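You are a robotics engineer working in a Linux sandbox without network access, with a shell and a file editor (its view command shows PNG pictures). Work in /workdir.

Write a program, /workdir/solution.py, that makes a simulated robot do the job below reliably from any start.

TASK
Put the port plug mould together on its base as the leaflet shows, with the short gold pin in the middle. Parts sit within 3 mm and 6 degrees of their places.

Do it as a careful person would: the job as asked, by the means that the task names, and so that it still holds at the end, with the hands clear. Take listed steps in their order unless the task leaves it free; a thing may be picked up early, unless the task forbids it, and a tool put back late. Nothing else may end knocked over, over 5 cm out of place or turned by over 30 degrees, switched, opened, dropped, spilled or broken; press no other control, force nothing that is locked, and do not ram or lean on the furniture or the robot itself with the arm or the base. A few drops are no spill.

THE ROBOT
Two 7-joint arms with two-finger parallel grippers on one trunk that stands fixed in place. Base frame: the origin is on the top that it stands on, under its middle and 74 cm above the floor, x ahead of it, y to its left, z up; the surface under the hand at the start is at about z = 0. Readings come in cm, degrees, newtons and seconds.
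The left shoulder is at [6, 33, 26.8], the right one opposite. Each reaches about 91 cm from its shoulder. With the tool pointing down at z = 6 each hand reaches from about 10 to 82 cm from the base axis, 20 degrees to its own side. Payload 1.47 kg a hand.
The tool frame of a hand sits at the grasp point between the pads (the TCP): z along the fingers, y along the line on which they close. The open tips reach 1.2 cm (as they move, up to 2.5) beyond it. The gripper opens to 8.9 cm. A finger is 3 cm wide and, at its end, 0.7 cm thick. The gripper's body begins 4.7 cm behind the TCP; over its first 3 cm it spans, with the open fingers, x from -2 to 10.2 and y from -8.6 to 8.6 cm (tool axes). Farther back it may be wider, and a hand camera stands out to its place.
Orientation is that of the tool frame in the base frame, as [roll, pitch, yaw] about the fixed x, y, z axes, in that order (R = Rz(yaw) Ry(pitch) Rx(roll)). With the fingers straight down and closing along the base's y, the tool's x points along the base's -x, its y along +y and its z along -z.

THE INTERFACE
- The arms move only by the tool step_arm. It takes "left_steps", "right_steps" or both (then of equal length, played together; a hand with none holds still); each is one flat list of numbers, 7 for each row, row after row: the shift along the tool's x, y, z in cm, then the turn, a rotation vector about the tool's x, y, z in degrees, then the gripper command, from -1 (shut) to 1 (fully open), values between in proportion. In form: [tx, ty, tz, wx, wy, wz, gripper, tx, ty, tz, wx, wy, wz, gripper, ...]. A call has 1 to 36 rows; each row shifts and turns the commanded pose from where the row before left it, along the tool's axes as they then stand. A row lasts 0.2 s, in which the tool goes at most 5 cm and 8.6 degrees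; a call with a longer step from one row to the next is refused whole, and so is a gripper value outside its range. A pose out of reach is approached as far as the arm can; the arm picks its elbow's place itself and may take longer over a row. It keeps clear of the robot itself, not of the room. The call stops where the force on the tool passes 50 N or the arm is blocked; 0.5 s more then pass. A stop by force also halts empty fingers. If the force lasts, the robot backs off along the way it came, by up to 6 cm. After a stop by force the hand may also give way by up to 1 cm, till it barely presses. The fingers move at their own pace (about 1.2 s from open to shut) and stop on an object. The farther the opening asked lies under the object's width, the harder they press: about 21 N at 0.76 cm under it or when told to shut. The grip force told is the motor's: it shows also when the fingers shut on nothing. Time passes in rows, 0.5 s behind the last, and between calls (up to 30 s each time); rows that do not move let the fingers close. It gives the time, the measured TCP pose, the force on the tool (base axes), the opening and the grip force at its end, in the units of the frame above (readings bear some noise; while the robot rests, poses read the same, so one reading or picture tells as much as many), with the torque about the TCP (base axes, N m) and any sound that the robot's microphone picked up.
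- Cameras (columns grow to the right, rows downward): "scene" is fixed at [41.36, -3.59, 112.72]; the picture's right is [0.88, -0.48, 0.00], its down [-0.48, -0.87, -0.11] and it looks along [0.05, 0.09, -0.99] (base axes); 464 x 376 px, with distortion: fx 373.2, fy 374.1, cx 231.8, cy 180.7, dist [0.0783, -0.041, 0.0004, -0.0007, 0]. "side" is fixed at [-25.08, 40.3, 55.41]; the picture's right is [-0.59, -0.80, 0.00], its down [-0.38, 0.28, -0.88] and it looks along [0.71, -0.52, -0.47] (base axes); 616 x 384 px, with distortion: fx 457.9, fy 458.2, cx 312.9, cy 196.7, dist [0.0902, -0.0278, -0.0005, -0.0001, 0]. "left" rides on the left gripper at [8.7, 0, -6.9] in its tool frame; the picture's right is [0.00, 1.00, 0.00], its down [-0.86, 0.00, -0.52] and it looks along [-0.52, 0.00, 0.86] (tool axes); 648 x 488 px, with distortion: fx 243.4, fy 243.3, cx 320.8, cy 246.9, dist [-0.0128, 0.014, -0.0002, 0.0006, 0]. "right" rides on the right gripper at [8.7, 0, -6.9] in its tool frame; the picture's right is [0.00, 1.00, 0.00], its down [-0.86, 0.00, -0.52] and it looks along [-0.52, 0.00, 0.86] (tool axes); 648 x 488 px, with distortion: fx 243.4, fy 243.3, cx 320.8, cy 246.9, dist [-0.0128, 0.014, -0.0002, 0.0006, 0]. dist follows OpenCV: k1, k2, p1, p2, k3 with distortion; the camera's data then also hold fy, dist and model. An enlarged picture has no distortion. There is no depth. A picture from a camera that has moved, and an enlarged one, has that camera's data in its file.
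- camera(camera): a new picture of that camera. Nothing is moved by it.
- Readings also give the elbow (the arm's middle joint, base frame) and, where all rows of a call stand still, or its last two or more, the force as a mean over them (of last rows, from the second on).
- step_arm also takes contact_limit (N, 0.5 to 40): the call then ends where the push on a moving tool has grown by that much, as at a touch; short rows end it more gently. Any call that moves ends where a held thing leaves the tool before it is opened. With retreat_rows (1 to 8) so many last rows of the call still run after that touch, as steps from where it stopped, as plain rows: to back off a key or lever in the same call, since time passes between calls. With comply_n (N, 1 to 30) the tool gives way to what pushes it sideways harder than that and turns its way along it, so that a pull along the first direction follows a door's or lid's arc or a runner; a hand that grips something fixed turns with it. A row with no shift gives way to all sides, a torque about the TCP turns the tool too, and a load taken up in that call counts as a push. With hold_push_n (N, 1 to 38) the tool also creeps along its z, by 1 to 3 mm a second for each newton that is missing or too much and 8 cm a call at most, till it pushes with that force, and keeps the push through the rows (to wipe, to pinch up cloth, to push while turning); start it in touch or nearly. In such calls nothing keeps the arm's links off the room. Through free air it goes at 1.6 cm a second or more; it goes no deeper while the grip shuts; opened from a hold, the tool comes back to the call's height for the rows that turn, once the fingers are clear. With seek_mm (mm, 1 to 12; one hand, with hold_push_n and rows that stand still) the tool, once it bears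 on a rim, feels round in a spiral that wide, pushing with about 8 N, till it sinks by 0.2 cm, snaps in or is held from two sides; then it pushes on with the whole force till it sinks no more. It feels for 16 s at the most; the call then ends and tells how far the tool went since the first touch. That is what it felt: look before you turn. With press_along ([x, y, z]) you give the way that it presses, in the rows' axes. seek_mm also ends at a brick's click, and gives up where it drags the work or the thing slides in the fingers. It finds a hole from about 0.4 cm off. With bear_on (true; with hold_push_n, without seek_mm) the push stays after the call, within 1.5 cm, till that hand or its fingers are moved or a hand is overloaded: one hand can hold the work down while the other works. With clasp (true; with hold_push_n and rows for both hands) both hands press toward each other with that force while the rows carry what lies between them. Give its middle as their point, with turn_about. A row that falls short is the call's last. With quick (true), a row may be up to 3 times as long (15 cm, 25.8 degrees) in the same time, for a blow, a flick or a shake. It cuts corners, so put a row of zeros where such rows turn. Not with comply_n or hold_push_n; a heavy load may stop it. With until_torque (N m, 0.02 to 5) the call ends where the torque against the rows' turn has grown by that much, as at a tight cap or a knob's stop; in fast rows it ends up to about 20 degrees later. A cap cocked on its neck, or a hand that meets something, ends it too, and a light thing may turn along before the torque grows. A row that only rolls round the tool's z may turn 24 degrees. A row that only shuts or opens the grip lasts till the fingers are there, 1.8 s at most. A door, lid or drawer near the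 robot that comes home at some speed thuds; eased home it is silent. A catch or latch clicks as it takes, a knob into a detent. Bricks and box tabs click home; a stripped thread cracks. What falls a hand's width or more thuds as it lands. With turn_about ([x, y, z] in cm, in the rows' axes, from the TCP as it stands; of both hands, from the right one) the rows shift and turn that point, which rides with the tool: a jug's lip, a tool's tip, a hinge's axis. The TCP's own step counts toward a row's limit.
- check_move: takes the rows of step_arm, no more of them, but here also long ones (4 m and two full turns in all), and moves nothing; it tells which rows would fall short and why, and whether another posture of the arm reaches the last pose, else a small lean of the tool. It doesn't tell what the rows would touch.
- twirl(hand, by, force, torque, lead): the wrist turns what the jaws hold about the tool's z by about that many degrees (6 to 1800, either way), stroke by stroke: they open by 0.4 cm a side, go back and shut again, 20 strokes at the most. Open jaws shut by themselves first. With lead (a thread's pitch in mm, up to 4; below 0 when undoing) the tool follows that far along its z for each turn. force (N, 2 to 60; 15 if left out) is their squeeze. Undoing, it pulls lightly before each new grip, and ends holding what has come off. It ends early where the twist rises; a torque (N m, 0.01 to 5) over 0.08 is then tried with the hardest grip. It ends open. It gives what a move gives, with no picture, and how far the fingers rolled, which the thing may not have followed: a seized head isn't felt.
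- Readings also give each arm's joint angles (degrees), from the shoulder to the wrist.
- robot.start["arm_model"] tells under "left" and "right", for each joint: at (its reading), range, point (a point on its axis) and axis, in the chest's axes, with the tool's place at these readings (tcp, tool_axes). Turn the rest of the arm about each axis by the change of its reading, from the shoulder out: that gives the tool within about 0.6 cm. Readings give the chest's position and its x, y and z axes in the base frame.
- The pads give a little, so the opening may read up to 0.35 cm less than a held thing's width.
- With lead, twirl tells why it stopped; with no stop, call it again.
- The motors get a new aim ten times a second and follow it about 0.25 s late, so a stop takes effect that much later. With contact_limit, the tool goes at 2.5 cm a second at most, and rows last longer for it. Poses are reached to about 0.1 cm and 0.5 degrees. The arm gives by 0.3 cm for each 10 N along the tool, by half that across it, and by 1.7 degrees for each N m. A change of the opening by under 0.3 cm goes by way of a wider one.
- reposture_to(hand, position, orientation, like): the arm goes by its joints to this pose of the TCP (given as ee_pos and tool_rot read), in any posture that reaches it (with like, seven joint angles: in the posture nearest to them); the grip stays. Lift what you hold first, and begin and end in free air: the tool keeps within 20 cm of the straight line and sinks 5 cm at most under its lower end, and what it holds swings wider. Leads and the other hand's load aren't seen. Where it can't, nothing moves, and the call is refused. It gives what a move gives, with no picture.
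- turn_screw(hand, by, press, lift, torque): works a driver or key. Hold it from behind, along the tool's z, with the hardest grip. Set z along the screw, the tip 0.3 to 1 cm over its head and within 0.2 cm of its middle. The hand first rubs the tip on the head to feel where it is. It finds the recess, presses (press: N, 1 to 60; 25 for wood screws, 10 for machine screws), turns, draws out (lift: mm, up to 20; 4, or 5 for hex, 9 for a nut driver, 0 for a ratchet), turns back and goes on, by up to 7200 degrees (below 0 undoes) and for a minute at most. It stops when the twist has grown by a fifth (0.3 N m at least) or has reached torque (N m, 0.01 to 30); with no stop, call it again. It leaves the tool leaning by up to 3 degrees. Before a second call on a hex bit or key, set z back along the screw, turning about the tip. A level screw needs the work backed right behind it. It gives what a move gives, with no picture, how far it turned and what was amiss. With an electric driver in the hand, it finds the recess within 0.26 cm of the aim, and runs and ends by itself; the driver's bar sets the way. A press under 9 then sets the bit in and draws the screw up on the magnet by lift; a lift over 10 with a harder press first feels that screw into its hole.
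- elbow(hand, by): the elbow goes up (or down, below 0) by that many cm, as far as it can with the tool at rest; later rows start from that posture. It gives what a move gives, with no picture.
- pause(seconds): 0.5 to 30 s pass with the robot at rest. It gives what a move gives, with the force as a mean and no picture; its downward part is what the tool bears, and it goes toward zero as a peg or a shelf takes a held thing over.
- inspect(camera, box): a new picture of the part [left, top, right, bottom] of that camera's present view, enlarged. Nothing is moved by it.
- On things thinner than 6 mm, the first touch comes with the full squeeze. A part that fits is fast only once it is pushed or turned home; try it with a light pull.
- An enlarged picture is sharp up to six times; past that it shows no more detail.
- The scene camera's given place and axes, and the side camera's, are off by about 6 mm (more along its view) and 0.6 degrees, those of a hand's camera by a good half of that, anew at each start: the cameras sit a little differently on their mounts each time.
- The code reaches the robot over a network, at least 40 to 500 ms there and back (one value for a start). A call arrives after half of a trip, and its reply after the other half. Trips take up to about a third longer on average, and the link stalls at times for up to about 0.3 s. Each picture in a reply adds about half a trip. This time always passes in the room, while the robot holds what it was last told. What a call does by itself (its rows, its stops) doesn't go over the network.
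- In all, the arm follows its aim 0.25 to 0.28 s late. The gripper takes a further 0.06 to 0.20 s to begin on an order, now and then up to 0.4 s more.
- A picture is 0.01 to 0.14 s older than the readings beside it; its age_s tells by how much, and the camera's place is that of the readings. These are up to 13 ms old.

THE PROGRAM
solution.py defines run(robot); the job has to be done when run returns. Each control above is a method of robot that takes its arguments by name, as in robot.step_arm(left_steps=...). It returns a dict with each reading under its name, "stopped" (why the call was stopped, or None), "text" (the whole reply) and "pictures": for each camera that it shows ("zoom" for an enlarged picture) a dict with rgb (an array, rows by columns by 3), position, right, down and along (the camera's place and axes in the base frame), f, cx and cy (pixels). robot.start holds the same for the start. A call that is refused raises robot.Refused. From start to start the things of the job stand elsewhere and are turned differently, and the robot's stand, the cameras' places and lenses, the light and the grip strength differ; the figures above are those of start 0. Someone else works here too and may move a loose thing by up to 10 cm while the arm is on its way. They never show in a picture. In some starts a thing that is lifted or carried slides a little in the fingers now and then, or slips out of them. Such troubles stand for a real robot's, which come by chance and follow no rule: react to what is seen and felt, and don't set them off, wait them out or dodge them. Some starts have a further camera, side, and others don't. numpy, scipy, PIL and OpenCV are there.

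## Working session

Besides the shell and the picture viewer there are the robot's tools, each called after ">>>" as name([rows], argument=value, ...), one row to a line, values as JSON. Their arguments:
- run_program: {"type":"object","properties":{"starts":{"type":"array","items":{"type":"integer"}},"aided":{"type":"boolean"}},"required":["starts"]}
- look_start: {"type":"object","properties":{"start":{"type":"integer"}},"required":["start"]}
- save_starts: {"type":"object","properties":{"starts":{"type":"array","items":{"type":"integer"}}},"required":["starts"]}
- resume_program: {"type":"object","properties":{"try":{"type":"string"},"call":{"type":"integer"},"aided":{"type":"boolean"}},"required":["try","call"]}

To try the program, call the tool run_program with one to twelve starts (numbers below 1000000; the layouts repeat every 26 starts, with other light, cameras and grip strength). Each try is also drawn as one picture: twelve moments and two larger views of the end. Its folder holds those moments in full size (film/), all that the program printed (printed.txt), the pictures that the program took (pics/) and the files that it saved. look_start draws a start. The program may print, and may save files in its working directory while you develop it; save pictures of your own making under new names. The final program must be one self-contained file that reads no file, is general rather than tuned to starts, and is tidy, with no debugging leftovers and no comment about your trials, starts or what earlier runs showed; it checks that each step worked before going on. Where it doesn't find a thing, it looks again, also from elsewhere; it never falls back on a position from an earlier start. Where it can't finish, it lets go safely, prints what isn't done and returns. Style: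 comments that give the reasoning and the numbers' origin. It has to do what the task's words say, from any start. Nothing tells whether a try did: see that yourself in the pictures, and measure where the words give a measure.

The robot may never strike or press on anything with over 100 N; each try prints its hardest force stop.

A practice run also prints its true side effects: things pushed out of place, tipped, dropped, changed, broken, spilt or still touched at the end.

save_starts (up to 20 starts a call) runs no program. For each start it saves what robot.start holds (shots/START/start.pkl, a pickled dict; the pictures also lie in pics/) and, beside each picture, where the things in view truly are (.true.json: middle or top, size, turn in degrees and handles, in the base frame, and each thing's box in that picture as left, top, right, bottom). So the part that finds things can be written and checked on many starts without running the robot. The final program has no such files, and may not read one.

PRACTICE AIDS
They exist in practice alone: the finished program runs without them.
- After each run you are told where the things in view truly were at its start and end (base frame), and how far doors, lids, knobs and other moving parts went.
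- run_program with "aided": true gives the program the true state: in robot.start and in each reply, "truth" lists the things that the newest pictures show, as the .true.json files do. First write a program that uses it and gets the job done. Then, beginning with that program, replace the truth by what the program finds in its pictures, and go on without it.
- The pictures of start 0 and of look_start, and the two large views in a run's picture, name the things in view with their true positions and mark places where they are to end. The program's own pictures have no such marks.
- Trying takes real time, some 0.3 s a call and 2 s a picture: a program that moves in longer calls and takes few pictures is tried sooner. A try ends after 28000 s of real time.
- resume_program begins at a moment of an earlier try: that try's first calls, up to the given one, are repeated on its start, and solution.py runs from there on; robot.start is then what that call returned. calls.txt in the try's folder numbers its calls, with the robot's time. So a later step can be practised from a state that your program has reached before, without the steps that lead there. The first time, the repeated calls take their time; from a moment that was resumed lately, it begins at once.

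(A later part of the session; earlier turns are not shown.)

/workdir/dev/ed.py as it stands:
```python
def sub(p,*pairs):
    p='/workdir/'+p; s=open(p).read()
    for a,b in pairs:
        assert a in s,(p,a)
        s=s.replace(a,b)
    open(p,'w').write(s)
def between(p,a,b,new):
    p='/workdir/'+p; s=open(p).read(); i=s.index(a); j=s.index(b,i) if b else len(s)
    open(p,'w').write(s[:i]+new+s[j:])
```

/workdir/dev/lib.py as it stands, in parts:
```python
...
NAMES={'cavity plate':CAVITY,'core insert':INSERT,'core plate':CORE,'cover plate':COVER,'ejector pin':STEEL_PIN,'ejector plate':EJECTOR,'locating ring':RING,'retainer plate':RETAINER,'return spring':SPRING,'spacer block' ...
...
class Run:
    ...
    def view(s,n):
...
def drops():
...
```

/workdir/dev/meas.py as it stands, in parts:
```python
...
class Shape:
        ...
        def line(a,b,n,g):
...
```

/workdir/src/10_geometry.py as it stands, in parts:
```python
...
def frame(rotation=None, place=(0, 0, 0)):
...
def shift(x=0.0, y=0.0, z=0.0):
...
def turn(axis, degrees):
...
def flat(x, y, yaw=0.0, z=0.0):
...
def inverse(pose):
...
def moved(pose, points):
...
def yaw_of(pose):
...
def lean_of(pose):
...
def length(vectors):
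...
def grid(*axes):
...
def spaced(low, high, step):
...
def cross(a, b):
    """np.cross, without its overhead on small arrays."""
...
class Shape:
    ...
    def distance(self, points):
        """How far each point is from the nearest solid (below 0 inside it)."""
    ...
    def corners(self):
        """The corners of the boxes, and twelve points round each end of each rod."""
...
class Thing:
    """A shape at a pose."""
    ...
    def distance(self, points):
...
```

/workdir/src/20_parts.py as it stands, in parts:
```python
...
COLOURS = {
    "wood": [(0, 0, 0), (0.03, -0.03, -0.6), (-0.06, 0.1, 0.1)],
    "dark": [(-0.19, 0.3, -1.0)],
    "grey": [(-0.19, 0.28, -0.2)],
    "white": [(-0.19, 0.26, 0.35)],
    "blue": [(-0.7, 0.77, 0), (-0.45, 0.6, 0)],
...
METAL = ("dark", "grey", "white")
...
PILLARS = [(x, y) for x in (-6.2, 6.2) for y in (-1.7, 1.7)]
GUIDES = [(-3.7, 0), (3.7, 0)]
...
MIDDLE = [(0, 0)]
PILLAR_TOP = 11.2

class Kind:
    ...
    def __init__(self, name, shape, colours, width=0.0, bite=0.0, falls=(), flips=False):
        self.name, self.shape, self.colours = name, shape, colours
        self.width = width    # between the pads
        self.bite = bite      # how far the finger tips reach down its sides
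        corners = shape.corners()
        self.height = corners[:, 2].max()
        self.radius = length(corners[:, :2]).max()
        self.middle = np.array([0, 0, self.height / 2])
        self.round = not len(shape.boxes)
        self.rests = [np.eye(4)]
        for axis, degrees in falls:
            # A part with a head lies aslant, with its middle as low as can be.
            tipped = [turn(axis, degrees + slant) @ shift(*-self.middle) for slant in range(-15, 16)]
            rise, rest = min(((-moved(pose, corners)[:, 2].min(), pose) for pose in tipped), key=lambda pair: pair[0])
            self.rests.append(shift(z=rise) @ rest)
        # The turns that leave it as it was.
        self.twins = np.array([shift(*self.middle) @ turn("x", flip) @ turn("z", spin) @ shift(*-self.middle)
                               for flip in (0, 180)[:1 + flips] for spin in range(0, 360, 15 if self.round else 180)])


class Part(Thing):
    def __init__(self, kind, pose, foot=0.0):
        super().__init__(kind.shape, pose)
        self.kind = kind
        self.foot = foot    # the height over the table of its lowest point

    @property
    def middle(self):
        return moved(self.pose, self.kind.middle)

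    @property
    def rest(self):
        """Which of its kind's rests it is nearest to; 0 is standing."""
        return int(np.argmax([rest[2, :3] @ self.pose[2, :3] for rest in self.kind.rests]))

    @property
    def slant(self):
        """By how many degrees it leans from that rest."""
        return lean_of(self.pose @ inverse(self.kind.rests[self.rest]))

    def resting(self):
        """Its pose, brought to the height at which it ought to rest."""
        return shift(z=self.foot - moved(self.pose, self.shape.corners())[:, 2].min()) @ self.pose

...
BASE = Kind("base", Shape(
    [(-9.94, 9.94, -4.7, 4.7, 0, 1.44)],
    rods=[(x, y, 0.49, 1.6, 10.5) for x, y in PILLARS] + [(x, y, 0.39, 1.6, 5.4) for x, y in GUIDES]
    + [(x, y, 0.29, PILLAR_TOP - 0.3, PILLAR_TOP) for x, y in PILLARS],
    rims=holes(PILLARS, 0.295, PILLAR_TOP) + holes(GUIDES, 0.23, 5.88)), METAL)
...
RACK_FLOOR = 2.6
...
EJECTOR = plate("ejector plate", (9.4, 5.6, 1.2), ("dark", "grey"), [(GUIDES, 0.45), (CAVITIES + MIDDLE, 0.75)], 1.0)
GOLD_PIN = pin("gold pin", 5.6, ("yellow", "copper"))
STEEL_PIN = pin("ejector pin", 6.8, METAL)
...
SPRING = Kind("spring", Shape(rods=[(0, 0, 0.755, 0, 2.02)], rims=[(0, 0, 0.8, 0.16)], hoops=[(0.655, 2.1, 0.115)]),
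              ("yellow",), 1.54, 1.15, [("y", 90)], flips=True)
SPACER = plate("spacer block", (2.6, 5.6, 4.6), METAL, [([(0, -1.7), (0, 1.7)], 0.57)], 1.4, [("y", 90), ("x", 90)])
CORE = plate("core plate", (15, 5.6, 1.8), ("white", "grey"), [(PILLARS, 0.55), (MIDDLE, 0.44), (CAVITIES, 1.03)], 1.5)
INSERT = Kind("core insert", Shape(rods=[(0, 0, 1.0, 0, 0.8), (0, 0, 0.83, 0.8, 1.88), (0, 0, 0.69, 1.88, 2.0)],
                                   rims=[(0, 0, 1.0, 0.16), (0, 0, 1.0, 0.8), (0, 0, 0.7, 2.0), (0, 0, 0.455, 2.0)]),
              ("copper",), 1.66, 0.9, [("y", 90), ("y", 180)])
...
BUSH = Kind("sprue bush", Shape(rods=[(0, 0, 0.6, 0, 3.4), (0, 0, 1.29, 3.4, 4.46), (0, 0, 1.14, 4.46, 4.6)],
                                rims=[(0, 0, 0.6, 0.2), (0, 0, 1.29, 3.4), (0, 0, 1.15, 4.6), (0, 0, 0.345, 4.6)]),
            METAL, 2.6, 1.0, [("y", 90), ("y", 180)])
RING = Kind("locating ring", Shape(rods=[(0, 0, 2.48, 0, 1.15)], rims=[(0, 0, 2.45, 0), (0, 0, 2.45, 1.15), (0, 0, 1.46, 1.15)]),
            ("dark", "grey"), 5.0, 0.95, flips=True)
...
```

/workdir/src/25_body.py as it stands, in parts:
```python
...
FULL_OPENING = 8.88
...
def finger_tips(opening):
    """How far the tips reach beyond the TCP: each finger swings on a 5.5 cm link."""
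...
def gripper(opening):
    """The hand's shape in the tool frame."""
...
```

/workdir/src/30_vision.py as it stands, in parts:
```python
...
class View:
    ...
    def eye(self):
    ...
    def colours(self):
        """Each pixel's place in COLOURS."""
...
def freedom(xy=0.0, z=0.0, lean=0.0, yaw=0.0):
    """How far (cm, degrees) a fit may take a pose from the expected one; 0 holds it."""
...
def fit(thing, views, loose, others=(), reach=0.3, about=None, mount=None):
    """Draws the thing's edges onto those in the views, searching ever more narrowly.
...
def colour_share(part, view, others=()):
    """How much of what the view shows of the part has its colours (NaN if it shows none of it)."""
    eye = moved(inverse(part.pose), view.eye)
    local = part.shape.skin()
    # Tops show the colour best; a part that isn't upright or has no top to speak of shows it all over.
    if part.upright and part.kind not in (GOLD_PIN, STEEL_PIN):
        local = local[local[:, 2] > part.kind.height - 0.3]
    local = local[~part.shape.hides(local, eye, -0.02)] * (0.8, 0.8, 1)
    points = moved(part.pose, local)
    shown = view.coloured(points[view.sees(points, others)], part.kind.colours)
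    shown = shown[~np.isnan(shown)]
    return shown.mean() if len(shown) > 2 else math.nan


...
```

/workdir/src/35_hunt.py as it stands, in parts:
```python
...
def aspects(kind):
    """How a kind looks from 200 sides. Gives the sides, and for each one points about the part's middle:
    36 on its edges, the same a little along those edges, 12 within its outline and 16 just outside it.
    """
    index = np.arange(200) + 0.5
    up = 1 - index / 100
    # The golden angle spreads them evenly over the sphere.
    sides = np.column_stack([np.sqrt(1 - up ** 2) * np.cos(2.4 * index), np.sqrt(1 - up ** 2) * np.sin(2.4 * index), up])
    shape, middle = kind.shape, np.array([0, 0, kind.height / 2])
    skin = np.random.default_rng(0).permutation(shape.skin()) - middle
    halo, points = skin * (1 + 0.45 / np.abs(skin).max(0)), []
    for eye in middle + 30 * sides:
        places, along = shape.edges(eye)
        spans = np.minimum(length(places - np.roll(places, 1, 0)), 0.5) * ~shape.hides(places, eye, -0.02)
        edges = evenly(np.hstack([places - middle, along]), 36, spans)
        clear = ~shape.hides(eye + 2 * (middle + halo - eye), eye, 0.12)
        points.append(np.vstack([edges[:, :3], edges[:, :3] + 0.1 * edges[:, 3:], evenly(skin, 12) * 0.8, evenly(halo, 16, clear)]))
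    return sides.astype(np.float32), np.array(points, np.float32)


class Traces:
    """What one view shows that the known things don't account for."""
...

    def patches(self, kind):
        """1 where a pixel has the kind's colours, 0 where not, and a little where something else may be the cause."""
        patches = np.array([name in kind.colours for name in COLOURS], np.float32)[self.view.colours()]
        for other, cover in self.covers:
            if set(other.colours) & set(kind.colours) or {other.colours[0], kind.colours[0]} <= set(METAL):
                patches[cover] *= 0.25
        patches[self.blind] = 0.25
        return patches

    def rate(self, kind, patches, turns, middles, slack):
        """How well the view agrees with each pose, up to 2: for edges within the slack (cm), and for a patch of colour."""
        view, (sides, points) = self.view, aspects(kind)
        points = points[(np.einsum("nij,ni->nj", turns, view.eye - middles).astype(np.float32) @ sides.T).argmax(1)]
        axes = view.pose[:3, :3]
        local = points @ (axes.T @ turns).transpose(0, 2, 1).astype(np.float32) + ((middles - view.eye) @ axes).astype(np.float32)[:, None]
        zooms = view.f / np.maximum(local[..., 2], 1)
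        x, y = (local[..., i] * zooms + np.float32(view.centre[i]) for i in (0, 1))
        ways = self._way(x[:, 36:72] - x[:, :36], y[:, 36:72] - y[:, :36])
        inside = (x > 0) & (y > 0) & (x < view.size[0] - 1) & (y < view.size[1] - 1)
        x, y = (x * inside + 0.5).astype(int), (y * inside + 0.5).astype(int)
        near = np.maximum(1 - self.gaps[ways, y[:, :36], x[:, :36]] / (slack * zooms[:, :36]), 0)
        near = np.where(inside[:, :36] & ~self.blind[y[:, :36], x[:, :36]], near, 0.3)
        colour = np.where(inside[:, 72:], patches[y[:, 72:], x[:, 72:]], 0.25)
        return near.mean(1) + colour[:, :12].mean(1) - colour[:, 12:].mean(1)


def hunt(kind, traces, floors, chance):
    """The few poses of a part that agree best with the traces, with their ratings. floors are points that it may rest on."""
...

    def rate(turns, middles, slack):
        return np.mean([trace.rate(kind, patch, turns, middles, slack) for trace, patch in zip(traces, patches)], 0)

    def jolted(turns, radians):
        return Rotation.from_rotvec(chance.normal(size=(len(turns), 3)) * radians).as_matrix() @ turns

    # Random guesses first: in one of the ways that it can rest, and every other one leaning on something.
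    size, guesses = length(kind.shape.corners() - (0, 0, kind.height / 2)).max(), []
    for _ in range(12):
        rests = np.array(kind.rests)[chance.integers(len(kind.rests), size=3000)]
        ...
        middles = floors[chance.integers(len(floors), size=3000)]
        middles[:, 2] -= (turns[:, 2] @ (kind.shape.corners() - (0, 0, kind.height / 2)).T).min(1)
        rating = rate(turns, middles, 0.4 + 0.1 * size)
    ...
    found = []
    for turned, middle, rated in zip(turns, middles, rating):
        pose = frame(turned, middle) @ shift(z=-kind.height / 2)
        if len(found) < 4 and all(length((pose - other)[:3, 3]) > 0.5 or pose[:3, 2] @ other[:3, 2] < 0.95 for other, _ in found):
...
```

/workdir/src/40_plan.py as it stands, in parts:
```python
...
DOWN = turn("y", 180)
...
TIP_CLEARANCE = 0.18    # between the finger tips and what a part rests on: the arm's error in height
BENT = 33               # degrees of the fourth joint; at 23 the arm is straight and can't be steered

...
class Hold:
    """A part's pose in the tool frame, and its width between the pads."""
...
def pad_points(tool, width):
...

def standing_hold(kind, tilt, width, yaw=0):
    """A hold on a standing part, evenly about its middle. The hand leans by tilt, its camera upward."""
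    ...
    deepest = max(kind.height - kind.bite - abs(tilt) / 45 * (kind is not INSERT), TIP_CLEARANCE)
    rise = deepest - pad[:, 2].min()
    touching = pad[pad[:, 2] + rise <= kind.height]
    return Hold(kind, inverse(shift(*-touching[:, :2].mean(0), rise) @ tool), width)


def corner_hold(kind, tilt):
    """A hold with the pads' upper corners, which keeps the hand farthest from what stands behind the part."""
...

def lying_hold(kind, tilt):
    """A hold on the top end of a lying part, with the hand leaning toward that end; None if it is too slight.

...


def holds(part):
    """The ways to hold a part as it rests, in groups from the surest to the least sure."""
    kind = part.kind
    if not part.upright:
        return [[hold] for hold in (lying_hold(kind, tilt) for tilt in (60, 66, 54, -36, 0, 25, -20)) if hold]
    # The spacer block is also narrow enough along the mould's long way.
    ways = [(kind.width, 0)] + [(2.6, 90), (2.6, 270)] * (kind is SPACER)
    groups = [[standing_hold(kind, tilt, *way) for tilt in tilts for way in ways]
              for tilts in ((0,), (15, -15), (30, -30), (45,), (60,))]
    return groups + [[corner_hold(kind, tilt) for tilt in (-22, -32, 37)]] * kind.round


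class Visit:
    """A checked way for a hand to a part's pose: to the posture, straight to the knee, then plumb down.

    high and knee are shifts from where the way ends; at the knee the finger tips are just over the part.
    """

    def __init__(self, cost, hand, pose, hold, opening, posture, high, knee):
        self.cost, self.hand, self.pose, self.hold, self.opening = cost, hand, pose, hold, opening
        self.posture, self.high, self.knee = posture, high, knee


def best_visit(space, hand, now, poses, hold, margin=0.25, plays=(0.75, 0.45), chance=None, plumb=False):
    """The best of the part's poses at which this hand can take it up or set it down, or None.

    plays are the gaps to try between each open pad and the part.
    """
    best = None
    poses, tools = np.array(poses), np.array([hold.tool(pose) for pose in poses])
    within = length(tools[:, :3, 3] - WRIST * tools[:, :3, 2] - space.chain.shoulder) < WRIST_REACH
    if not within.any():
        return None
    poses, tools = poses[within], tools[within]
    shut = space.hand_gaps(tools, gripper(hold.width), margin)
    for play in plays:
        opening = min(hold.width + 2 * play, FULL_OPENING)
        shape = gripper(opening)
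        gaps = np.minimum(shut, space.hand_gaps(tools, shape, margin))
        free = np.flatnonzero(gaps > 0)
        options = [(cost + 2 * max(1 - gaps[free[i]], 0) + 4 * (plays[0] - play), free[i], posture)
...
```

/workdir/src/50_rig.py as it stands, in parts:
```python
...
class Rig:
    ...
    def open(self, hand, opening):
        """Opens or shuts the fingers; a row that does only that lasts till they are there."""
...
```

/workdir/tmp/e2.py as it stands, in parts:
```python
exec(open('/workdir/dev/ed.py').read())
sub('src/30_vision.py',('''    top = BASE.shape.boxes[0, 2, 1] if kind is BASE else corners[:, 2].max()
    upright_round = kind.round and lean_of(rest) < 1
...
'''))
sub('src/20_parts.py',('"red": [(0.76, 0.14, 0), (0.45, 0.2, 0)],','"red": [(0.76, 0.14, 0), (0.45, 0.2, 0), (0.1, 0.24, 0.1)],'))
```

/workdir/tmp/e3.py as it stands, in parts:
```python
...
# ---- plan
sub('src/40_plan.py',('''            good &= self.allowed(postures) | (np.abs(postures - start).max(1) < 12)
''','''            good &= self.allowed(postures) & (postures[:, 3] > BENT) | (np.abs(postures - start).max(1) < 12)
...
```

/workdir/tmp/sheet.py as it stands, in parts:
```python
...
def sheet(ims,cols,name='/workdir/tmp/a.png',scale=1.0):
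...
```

View /workdir/tmp/a.png

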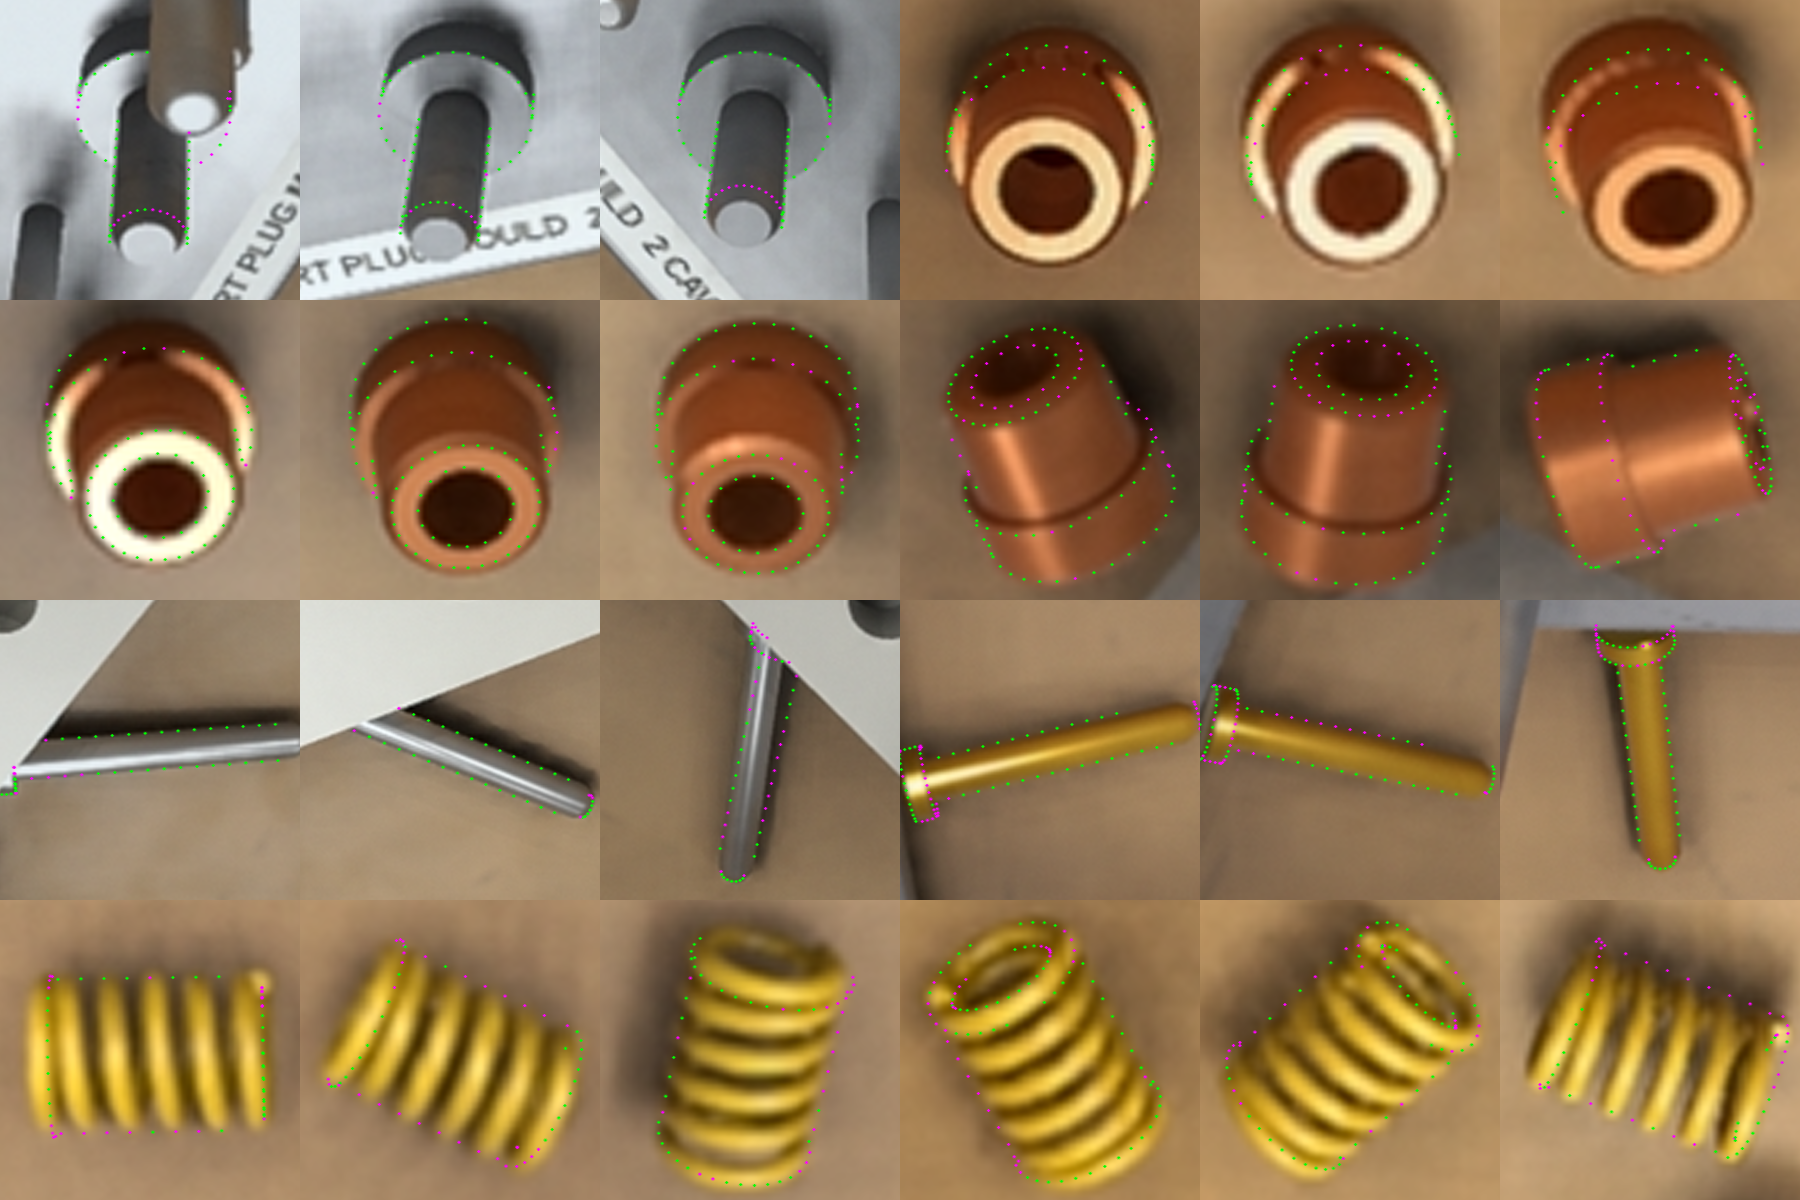

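```bash
cd /workdir; cat > tmp/e.py <<'EOF'
exec(open('/workdir/dev/ed.py').read())
sub('src/20_parts.py',
('''rims=[(0, 0, 1.0, 0.16), (0, 0, 1.0, 0.8), (0, 0, 0.7, 2.0), (0, 0, 0.455, 2.0)]),''',
 '''rims=[(0, 0, 0.455, 0), (0, 0, 0.86, 0), (0, 0, 1.0, 0.16), (0, 0, 1.0, 0.8),
                                         (0, 0, 0.7, 2.0), (0, 0, 0.455, 2.0)]),'''),
('''rims=[(0, 0, 0.6, 0.2), (0, 0, 1.29, 3.4), (0, 0, 1.15, 4.6), (0, 0, 0.345, 4.6)]),''',
 '''rims=[(0, 0, 0.41, 0), (0, 0, 0.6, 0.2), (0, 0, 1.29, 3.4), (0, 0, 1.15, 4.6), (0, 0, 0.345, 4.6)]),'''),
('''        self.round = not len(shape.boxes)
''','''        self.size = length(corners - self.middle).max()
        self.round = not len(shape.boxes)
'''),
('''                               for flip in (0, 180)[:1 + flips] for spin in range(0, 360, 15 if self.round else 180)])
''','''                               for flip in (0, 180)[:1 + flips] for spin in range(0, 360, 15 if self.round else 180)])

    def next_rest(self, rest):
        """The rest that is a quarter turn nearer to standing."""
        return next(i for i, other in enumerate(self.rests) if abs(other[2, :3] @ self.rests[rest][2, :3]) < 0.5)

    def squared(self, pose):
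        """The twin of a pose that is nearest to one of the rests."""
        if self.round:
            pose = pose @ turn("z", math.degrees(math.atan2(-pose[2, 1], -pose[2, 0])))
        return min(pose @ self.twins, key=lambda twin: round(Part(self, twin).slant))
'''),
('''    def resting(self):''','''    @property
    def astray(self):
        """Whether it leans on something, or rests on something other than the table or the rack's floor."""
        return self.slant > 4 or self.foot not in (0, RACK_FLOOR)

    def heights(self):
        return moved(self.pose, self.shape.corners())[:, 2]

    def resting(self):'''),
('''self.foot - moved(self.pose, self.shape.corners())[:, 2].min())''','''self.foot - self.heights().min())'''),
('''PILLAR_TOP = 11.2''','''BASE_TOP = 1.6
PILLAR_TOP = 11.2'''),
('''rods=[(x, y, 0.49, 1.6, 10.5) for x, y in PILLARS] + [(x, y, 0.39, 1.6, 5.4) for x, y in GUIDES]''','''rods=[(x, y, 0.49, BASE_TOP, 10.5) for x, y in PILLARS] + [(x, y, 0.39, BASE_TOP, 5.4) for x, y in GUIDES]'''),
)
sub('src/30_vision.py',
('''    # Tops show the colour best; a part that isn't upright or has no top to speak of shows it all over.
    if part.upright and part.kind not in (GOLD_PIN, STEEL_PIN):''','''    # Tops show the colour best; but a pin has none to speak of, and the insert's mirrors the lamps.
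    if not part.rest and part.kind not in (GOLD_PIN, STEEL_PIN, INSERT):'''),
)
between('src/35_hunt.py','    def patches(self, kind):','    def rate(self','''    def patches(self, kind):
        """How much each pixel speaks for a part of this kind if it is within its outline, and against it if just outside.

        It has to have the kind's colours, and says less where a known thing may be the cause.
        """
        patches = np.array([[name in kind.colours] * 2 for name in COLOURS], np.float32)[self.view.colours()]
        for other, cover in self.covers:
            if set(other.colours) & set(kind.colours) or {other.colours[0], kind.colours[0]} <= set(METAL):
                patches[cover] = np.minimum(patches[cover], (0.5, 0.1))
        patches[self.blind] = 0.3, 0.1
        return patches

''')
sub('src/35_hunt.py',
('''        colour = np.where(inside[:, 72:], patches[y[:, 72:], x[:, 72:]], 0.25)
        return near.mean(1) + colour[:, :12].mean(1) - colour[:, 12:].mean(1)''',
'''        colour = np.where(inside[:, 72:, None], patches[y[:, 72:], x[:, 72:]], (0.3, 0.1))
        return near.mean(1) + colour[:, :12, 0].mean(1) - colour[:, 12:, 1].mean(1)'''),
('''    shape, middle = kind.shape, np.array([0, 0, kind.height / 2])''','''    shape, middle = kind.shape, kind.middle'''),
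('''    size, guesses = length(kind.shape.corners() - (0, 0, kind.height / 2)).max(), []''','''    size, guesses = kind.size, []'''),
('''(kind.shape.corners() - (0, 0, kind.height / 2)).T''','''(kind.shape.corners() - kind.middle).T'''),
('''        pose = frame(turned, middle) @ shift(z=-kind.height / 2)''','''        pose = frame(turned, middle) @ shift(*-kind.middle)'''),
)
open('/workdir/src/35_hunt.py','a').write('''

def floors_among(known, places, reach):
    """The level places, on the table and raised to the tops of the known things within reach of them."""
    floors = [places]
    for thing in known:
        for top in (BASE_TOP, PILLAR_TOP) if thing.kind is BASE else (thing.heights().max(),):
            floors.append(places[thing.distance(places + (0, 0, top)) < reach] + (0, 0, top))
    return np.vstack(floors)


def best_guess(kind, views, known, point, reach, chance):
    """The likeliest part of this kind within reach of the point, and its merit. True ones have over 1.1, false ones less."""
    traces, guesses = [Traces(view, known) for view in views], []
    places = point * (1, 1, 0) + grid(spaced(-reach, reach, 0.3), spaced(-reach, reach, 0.3), [0])
    for pose, _ in hunt(kind, traces, floors_among(known, places, 0.9 * kind.radius), chance):
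        # A tall part looks much the same end for end.
        for pose in (pose, pose @ shift(z=kind.height) @ turn("x", 180))[:2 - kind.flips]:
            free = fit(Thing(kind.shape, pose), views, freedom(0.3, 0.3, 5, 5), known, about=shift(*moved(pose, kind.middle)))
            part = Part(kind, kind.squared(free.pose))
            part.foot = max(part.heights().min(), 0)
            guesses.append((free.share, part))
            # Most parts rest squarely on something, so such a pose counts for more.
            level, rest = Part(kind, part.pose), kind.rests[part.rest]
            level.pose = shift(*part.middle) @ turn("z", yaw_of(part.pose @ inverse(rest))) @ frame(rest[:3, :3], -rest[:3, :3] @ kind.middle)
            level.foot = min(floors_among(known, part.middle[None] * (1, 1, 0), 0.2)[:, 2], key=lambda z: abs(z - level.heights().min()))
            if part.slant < 20 and abs(level.foot - level.heights().min()) < 0.5:
                found = fit(Thing(kind.shape, level.resting()), views, freedom(xy=0.3, yaw=5), known, about=shift(*part.middle))
                level.pose = found.pose
                guesses.append((found.share + 0.15, level))
    turns, middles = np.array([part.pose[:3, :3] for _, part in guesses]), np.array([part.middle for _, part in guesses])
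    ratings = np.mean([trace.rate(kind, trace.patches(kind), turns, middles, 0.25) for trace in traces], 0)
    merits = [share + rating / 2 for (share, _), rating in zip(guesses, ratings)]
    return guesses[np.argmax(merits)][1], max(merits)
''')
sub('src/20_parts.py',('''        self.width = width    # between the pads
''','''        self.flips = flips
        self.width = width    # between the pads
'''))
EOF
python3 tmp/e.py
cat > tmp/t53.py <<'EOF'
exec(open('/workdir/dev/lib.py').read())
for k,d in drops():
    if sys.argv[1:] and k not in sys.argv[1:]: continue
    t0=time.process_time(); kind=d['kind']; T=d['truth']; rng=np.random.default_rng(0)
    p,m=best_guess(kind,d['views'],d['things'],d['point'],11,rng)
    e=min(length(p.middle-t['centre']) for t in d['all']+[T] if t['name']==T['name'])
    s=f"{k} {kind.name:14s} n{len(d['views'])} tilt{T['tilt']:4d} t{time.process_time()-t0:.1f} m{m:.2f} e{e:.2f} ({length(p.middle-T['centre']):.1f}) l{lean_of(p.pose):.0f} rest{p.rest} sl{p.slant:.0f} foot{p.foot:.2f}"
    # false alarms: the part is known, and other kinds are looked for
    others=[o for o in (STEEL_PIN,SPACER,BUSH,RING,EJECTOR,CORE,SPRING,INSERT,GOLD_PIN)]
    o=others[int(k[3:])%9]; q,m=best_guess(o,d['views'],d['things']+[p],d['point'],11,rng)
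    e=min([length(q.middle-t['centre']) for t in d['all'] if NAMES.get(t['name']) is o],default=99)
    print(s,f'   | {o.name} m{m:.2f} e{e:.1f}',flush=True)
EOF
export OMP_NUM_THREADS=1; python3 tmp/t53.py
```

```text
31_00 spacer block   n3 tilt   0 t2.4 m1.96 e0.03 (0.0) l0 rest0 sl0 foot0.00    | ejector pin m0.61 e3.1
31_01 spacer block   n3 tilt  90 t1.9 m2.03 e0.04 (0.0) l90 rest1 sl0 foot0.00    | spacer block m1.49 e0.0
31_02 locating ring  n3 tilt  28 t1.9 m1.67 e0.10 (0.1) l29 rest0 sl29 foot0.00    | sprue bush m0.80 e42.8
31_03 ejector pin    n3 tilt  90 t3.0 m1.42 e0.09 (0.1) l91 rest1 sl2 foot1.33    | locating ring m1.54 e0.1
31_04 core insert    n3 tilt   0 t1.9 m1.90 e0.01 (0.0) l0 rest0 sl0 foot0.00    | ejector plate m0.80 e27.7
31_05 spring         n3 tilt   0 t1.8 m1.75 e0.05 (0.1) l1 rest0 sl1 foot4.17    | core plate m0.65 e45.9
31_06 spring         n3 tilt   0 t1.7 m1.71 e0.05 (0.1) l0 rest0 sl0 foot0.15    | spring m1.65 e0.1
31_07 gold pin       n3 tilt  94 t2.3 m1.69 e0.08 (0.1) l94 rest1 sl0 foot0.00    | core insert m1.07 e21.3
31_08 cover plate    n3 tilt   0 t2.3 m2.10 e0.02 (0.0) l0 rest0 sl0 foot0.00    | gold pin m0.63 e17.7
31_09 ejector pin    n3 tilt  93 t2.3 m1.40 e0.16 (0.2) l93 rest1 sl0 foot0.00    | ejector pin m1.26 e0.1
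31_10 core plate     n3 tilt  11 t2.3 m1.97 e0.08 (0.1) l11 rest0 sl11 foot0.05    | spacer block m0.90 e13.8
31_11 ejector plate  n2 tilt  90 t2.1 m1.72 e0.07 (0.1) l90 rest1 sl0 foot0.00    | sprue bush m0.83 e49.5
31_12 cavity plate   n2 tilt   0 t2.3 m2.09 e0.07 (0.1) l0 rest0 sl0 foot0.00    | locating ring m1.05 e37.7
40_00 ejector pin    n2 tilt  93 t2.9 m1.44 e0.05 (0.0) l93 rest1 sl0 foot0.00    | ejector pin m1.02 e0.0
40_01 ejector pin    n3 tilt  93 t4.5 m1.56 e0.05 (0.0) l93 rest1 sl0 foot0.00    | spacer block m0.93 e18.2
40_02 spring         n3 tilt  90 t3.4 m1.54 e0.13 (0.1) l90 rest1 sl0 foot0.00    | sprue bush m0.93 e17.6
40_03 core insert    n3 tilt   0 t3.7 m1.79 e0.03 (0.0) l0 rest0 sl0 foot0.00    | locating ring m0.89 e46.9
40_04 spacer block   n2 tilt   0 t1.3 m1.91 e0.07 (0.1) l0 rest0 sl0 foot0.00    | ejector plate m0.82 e58.9
40_05 core insert    n2 tilt 100 t1.5 m1.65 e0.05 (0.0) l99 rest1 sl0 foot0.00    | core plate m0.64 e51.1
40_06 gold pin       n3 tilt  93 t2.1 m1.71 e0.07 (0.1) l94 rest1 sl0 foot0.00    | spring m1.56 e0.2
40_07 spacer block   n3 tilt  90 t1.8 m1.76 e0.03 (0.0) l90 rest2 sl0 foot0.00    | core insert m1.94 e0.0
40_08 cover plate    n3 tilt   0 t1.9 m2.01 e0.03 (0.0) l0 rest0 sl0 foot0.00    | gold pin m0.49 e17.9
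40_09 cavity plate   n3 tilt   0 t1.8 m2.09 e0.04 (0.0) l0 rest0 sl0 foot0.00    | ejector pin m0.96 e16.7
68_00 core insert    n3 tilt  99 t2.5 m1.20 e0.07 (0.1) l99 rest1 sl0 foot0.00    | ejector pin m0.91 e1.4
68_01 gold pin       n3 tilt   0 t1.8 m1.81 e0.03 (0.0) l0 rest0 sl0 foot3.99    | spacer block m0.80 e37.4
68_02 ejector pin    n3 tilt  93 t2.2 m1.45 e0.04 (0.0) l93 rest1 sl0 foot0.00    | sprue bush m0.76 e16.6
68_03 locating ring  n3 tilt  25 t1.6 m1.87 e0.08 (0.1) l26 rest0 sl26 foot0.00    | locating ring m1.30 e0.5
68_04 spacer block   n3 tilt   0 t1.9 m1.92 e0.05 (0.0) l0 rest0 sl0 foot0.00    | ejector plate m0.88 e74.1
68_05 spring         n3 tilt   0 t2.1 m1.35 e0.06 (0.1) l1 rest0 sl1 foot0.16    | core plate m0.56 e37.4
68_06 retainer plate n3 tilt   0 t2.8 m2.08 e0.04 (0.0) l0 rest0 sl0 foot0.00    | spring m0.64 e57.0
68_07 sprue bush     n3 tilt 180 t3.2 m1.54 e0.03 (0.0) l180 rest2 sl0 foot1.60    | core insert m1.41 e0.1
68_08 cavity plate   n3 tilt 168 t2.9 m1.88 e0.07 (0.1) l12 rest0 sl12 foot0.03    | gold pin m0.56 e13.8
68_09 ejector plate  n3 tilt  22 t2.8 m1.88 e0.07 (0.1) l22 rest0 sl22 foot0.07    | ejector pin m0.73 e21.8
68_10 core plate     n3 tilt   0 t3.2 m1.99 e0.06 (0.1) l0 rest0 sl0 foot0.00    | spacer block m0.90 e64.6
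75_00 spring         n3 tilt  90 t1.9 m1.58 e0.10 (0.1) l90 rest1 sl0 foot0.00    | ejector pin m0.93 e23.4
75_01 gold pin       n3 tilt  94 t2.5 m1.54 e0.06 (0.1) l94 rest1 sl0 foot0.00    | spacer block m0.80 e19.8
75_02 ejector pin    n3 tilt  72 t2.3 m0.90 e1.29 (1.3) l106 rest1 sl13 foot0.05    | sprue bush m0.74 e7.2
75_03 spring         n2 tilt  90 t1.3 m1.73 e0.06 (0.1) l90 rest1 sl0 foot0.00    | locating ring m0.95 e31.4
75_04 spacer block   n3 tilt  90 t2.0 m1.91 e0.03 (0.0) l90 rest1 sl0 foot0.00    | ejector plate m0.72 e30.2
75_05 ejector pin    n3 tilt  93 t2.4 m1.59 e0.07 (0.1) l93 rest1 sl0 foot0.00    | core plate m0.90 e37.7
75_06 core insert    n3 tilt 100 t2.5 m1.65 e0.05 (0.0) l99 rest1 sl0 foot0.00    | spring m0.73 e20.9
75_07 cover plate    n3 tilt  14 t1.9 m1.90 e0.09 (0.1) l14 rest0 sl14 foot0.00    | core insert m0.65 e20.9
75_08 cavity plate   n3 tilt   0 t2.0 m2.12 e0.01 (0.0) l0 rest0 sl0 foot0.00    | gold pin m0.68 e12.5
75_09 spacer block   n3 tilt  90 t2.0 m2.05 e0.02 (0.0) l90 rest1 sl0 foot0.00    | ejector pin m1.20 e0.2
75_10 core insert    n3 tilt   0 t2.3 m1.93 e0.05 (0.1) l0 rest0 sl0 foot0.00    | spacer block m1.83 e0.0
75_11 core plate     n2 tilt  15 t1.3 m1.94 e0.07 (0.1) l15 rest0 sl15 foot0.01    | sprue bush m1.18 e28.2
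75_12 ejector plate  n3 tilt 180 t2.4 m1.53 e0.04 (0.0) l0 rest0 sl0 foot0.00    | locating ring m0.62 e25.0
```

```bash
cd /workdir; cat > tmp/e.py <<'EOF'
exec(open('/workdir/dev/ed.py').read())
sub('src/20_parts.py',
('''        self.flips = flips
''',''),
('''        self.height = corners[:, 2].max()
''','''        self.height = max([corners[:, 2].max()] + [z + wire for _, z, wire in shape.hoops])
'''),
('''1.54, 1.15,''','''1.54, 1.35,'''),
)
between('src/35_hunt.py','def best_guess(',None,'''def best_guess(kind, views, known, point, reach, chance):
    """The likeliest part of this kind within reach of the point, and its merit: true ones have 1.2 to 2, false ones less."""
    traces, guesses = [Traces(view, known) for view in views], []
    places = point * (1, 1, 0) + grid(spaced(-reach, reach, 0.3), spaced(-reach, reach, 0.3), [0])
    for rough, _ in hunt(kind, traces, floors_among(known, places, 0.9 * kind.radius), chance):
        middle = moved(rough, kind.middle)
        # A part looks much the same end for end, so both ways are fitted.
        for pose in (rough, rough @ shift(z=kind.height) @ turn("x", 180)):
            found = fit(Thing(kind.shape, pose), views, freedom(0.3, 0.3, 5, 5), known, about=shift(*middle))
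            part = Part(kind, kind.squared(found.pose))
            part.foot = max(part.heights().min(), 0)
            guesses.append((found.share, part))
            # Most parts rest squarely on something, so such a pose counts for more.
            rest = kind.rests[part.rest]
            pose = flat(*part.middle[:2], yaw_of(part.pose @ inverse(rest))) @ rest
            foot = part.middle[2] - moved(rest, kind.middle)[2]
            for floor in floors_among(known, part.middle[None] * (1, 1, 0), 0.2)[:, 2]:
                if part.slant < 20 and abs(floor - foot) < 0.5:
                    found = fit(Thing(kind.shape, shift(z=floor) @ pose), views, freedom(xy=0.3, yaw=5), known, about=shift(*middle))
                    guesses.append((found.share + 0.15, Part(kind, found.pose, floor)))
    turns, middles = np.array([part.pose[:3, :3] for _, part in guesses]), np.array([part.middle for _, part in guesses])
    ratings = np.mean([trace.rate(kind, trace.patches(kind), turns, middles, 0.25) for trace in traces], 0)
    taken = [thing.middle for thing in known if thing.kind is kind]
    merits = [(share + rating / 2) * all(length(part.middle - other) > 0.7 for other in taken)
              for (share, part), rating in zip(guesses, ratings)]
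    return guesses[np.argmax(merits)][1], max(merits)
''')
between('src/40_plan.py','def standing_hold(','    rise = deepest','''def standing_hold(kind, tilt, width, yaw=0, along=0.0, shallow=False):
    """A hold on a standing part, evenly about a point along its x. The hand leans by tilt, its camera upward."""
    tool = turn("z", yaw) @ DOWN @ turn("y", tilt)
    pad = pad_points(tool, width)
    # A leaning pad touches with a corner only, so it goes deeper where the part allows.
    deepest = max(kind.height - kind.bite - abs(tilt) / 45 * (kind is not INSERT), TIP_CLEARANCE)
    if shallow:
        deepest = kind.height - 0.6
''')
sub('src/40_plan.py',('''inverse(shift(*-touching[:, :2].mean(0), rise) @ tool)''','''inverse(shift(*(along, 0) - touching[:, :2].mean(0), rise) @ tool)'''))
between('src/40_plan.py','def lying_hold(','class Visit:','''def holds(part):
    """The ways to hold a standing part, in groups from the surest to the least sure."""
    kind = part.kind
    # The spacer block is also narrow enough along the mould's long way.
    ways = [(kind.width, 0)] + [(2.6, 90), (2.6, 270)] * (kind is SPACER)
    groups = [[standing_hold(kind, tilt, *way) for tilt in tilts for way in ways]
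              for tilts in ((0,), (15, -15), (30, -30), (45,), (60,))]
    groups += [[corner_hold(kind, tilt) for tilt in (-22, -32, 37)]] * kind.round
    # What a part leans on may leave room for the fingers only higher up, or toward one end.
    ends = (0, 0.4 * kind.radius, -0.4 * kind.radius) if kind.radius > 4 else (0,)
    return groups + [[standing_hold(kind, tilt, kind.width, 0, along, shallow) for tilt in tilts for along in ends]
                     for shallow in (False, True) for tilts in ((0,), (20, -20)) if part.astray]


def ridge(kind, axis):
    """Where pads that close along one of a part's axes can meet it: points halfway between them, and its width there."""
    rods, extent = kind.shape.rods, np.ptp(kind.shape.corners(), axis=0)
    if kind.round and axis == 1:
        points = grid([0], [0], spaced(0, extent[2], 0.05))
        return points, 2 * (rods[:, 2] * (rods[:, 3] <= points[:, 2:]) * (points[:, 2:] <= rods[:, 4])).max(1)
    # The ends of a round part count only near its axis.
    half = np.where(np.arange(3) == axis, 0, 0.2 if kind.round else extent / 2)
    points = kind.middle + grid(*[spaced(-size, size, 0.2) for size in half])
    return points, np.full(len(points), kind.height if axis == 2 else extent[axis])


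def turning_hold(kind, start, end, across, tilt, aside):
    """The firmest hold in which a part can be taken from one rest and set down in another, or None.

    The pads close along across, one of the part's axes; the hand leans by tilt at the start,
    and the part's middle is to be about so far aside from the pads' middle.
    """
    points, widths = ridge(kind, int(np.abs(across).argmax()))
    down = across * (across @ start[2, :3]) - start[2, :3]
    down /= length(down)
    tool = frame(np.column_stack([cross(across, down), across, down]), kind.middle) @ turn("y", tilt)
    if widths.max() > FULL_OPENING - 1 or lean_of(end @ tool) < 180 - 68:
        return None
    # From here on, z counts from the finger tips.
    tool = tool @ shift(z=-finger_tips(widths.min()))
    x, _, z = (moved(inverse(tool), points) - (0, 0, finger_tips(widths.min()))).T
    hand, best = gripper(widths.max() + 1).corners(), (-1, None)
    # A squat part may be let go a little over the table, which lets the pads take more of it.
    for along, fall in itertools.product(spaced(-4.5, 4.5, 0.1), (0, FALL) if kind.height < 3 else (0,)):
        deep = min(z.min() + 5.5, *[(moved(rest @ tool @ shift(along), hand)[:, 2].min() - lowest) / -(rest @ tool)[2, 2]
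                                    for rest, lowest in ((start, TIP_CLEARANCE), (end, TIP_CLEARANCE - fall))])
        outside = np.max([np.abs(x - along) - 1.6, z - deep, deep - 4 - z], 0)
        # The pads meet only the widest piece that they cover, or nearly cover.
        width = widths[outside < 0.25].max(initial=0)
        touching = (outside < -0.03) & (widths > width - 0.05)
        if touching.sum() > 7 and outside[touching].min() < -0.12:
            span = math.hypot(np.ptp(x[touching]), np.ptp(z[touching]))
            merit = min(span, 1.5) - fall / 2 - 0.05 * math.hypot(x[touching].mean(), z[touching].mean()) - 0.2 * abs(along + aside) * bool(aside)
            best = max(best, (merit, Hold(kind, inverse(tool @ shift(along, 0, deep)), width)), key=lambda pair: pair[0])
    return best[1]


@functools.cache
def turning_holds(kind, start, end):
    """The holds that take a fallen part from one of its rests to the same or the next, the handiest first."""
    tilts = (0, 25, -25, 45) if start == end else (60, -30, 66, -36, 50, -22)
    start, end = kind.rests[start], kind.rests[end]
    # The pads must be about level in both rests.
    axes = [sign * axis for axis in np.eye(3)[[1, 0, 2][::1 + (kind.round and False)]] for sign in (1, -1)
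            if max(abs(axis @ start[2, :3]), abs(axis @ end[2, :3])) < 0.3 and not (kind.round and axis[0])]
    found = [turning_hold(kind, start, end, across, tilt, aside)
             for aside in ((0, 1.2, -1.2) if start is end else (0,)) for tilt in tilts for across in axes]
    return [hold for hold in found if hold]


''')
sub('src/40_plan.py',('''[[1, 0, 2][::1 + (kind.round and False)]]''','''[[1, 0, 2]]'''),
('''BENT = 33 ''','''FALL = 0.4              # how far over the table a squat part may be let go
BENT = 33 '''))
EOF
python3 tmp/e.py
cat > tmp/t54.py <<'EOF'
exec(open('/workdir/dev/lib.py').read())
ims=[]
for kind in (GOLD_PIN,SPRING,INSERT,BUSH,SPACER):
    for r in range(1,len(kind.rests)):
        for e in (kind.next_rest(r),r):
            t0=time.process_time(); H=turning_holds(kind,r,e); print(kind.name,r,e,len(H),f'{time.process_time()-t0:.1f}s')
            for h in H[:6 if e!=r else 0]:
                T=inverse(h.pose); im=np.full((220,220,3),255,np.uint8); ax=np.abs(T[:3,1]).argmax(); i,j=[a for a in range(3) if a!=ax]
                px=lambda P:np.rint(np.c_[110+22*P[:,i],170-22*P[:,j]]).astype(np.int32)
                sh=kind.shape
                for c in np.split(sh.corners(), np.cumsum([8]*len(sh.boxes)+[24]*len(sh.rods))[:-1]): cv2.fillConvexPoly(im,cv2.convexHull(px(c)),(200,160,60))
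                g=gripper(h.width).boxes
                for b in (g[0],g[8],g[-1]): cv2.polylines(im,[cv2.convexHull(px(moved(T,grid(*b))))],True,(0,0,200),1)
                for R,col in ((kind.rests[r],(255,0,0)),(kind.rests[e],(0,160,0))):
                    P=moved(inverse(R),[(-9,-9,0),(9,9,0)]); cv2.line(im,*map(tuple,px(P).tolist()),col,1)
                cv2.putText(im,f'{r}>{e} {180-lean_of(kind.rests[r]@T):.0f}>{180-lean_of(kind.rests[e]@T):.0f} w{h.width:.1f}',(2,14),0,0.5,(0,0,0),1); ims.append(im)
            while len(ims)%6: ims.append(ims[0]*0)
sheet(ims,6)
EOF
export OMP_NUM_THREADS=1; python3 tmp/t54.py
```

```text
gold pin 1 0 5 0.0s
gold pin 1 1 30 0.3s
spring 1 0 6 0.1s
spring 1 1 48 0.5s
core insert 1 0 2 0.0s
core insert 1 1 48 0.5s
core insert 2 1 6 0.1s
core insert 2 2 24 0.3s
sprue bush 1 0 6 0.1s
sprue bush 1 1 42 0.4s
sprue bush 2 1 3 0.0s
sprue bush 2 2 24 0.1s
spacer block 1 0 6 0.0s
spacer block 1 1 48 0.4s
spacer block 2 0 6 0.0s
spacer block 2 2 48 0.4s
```

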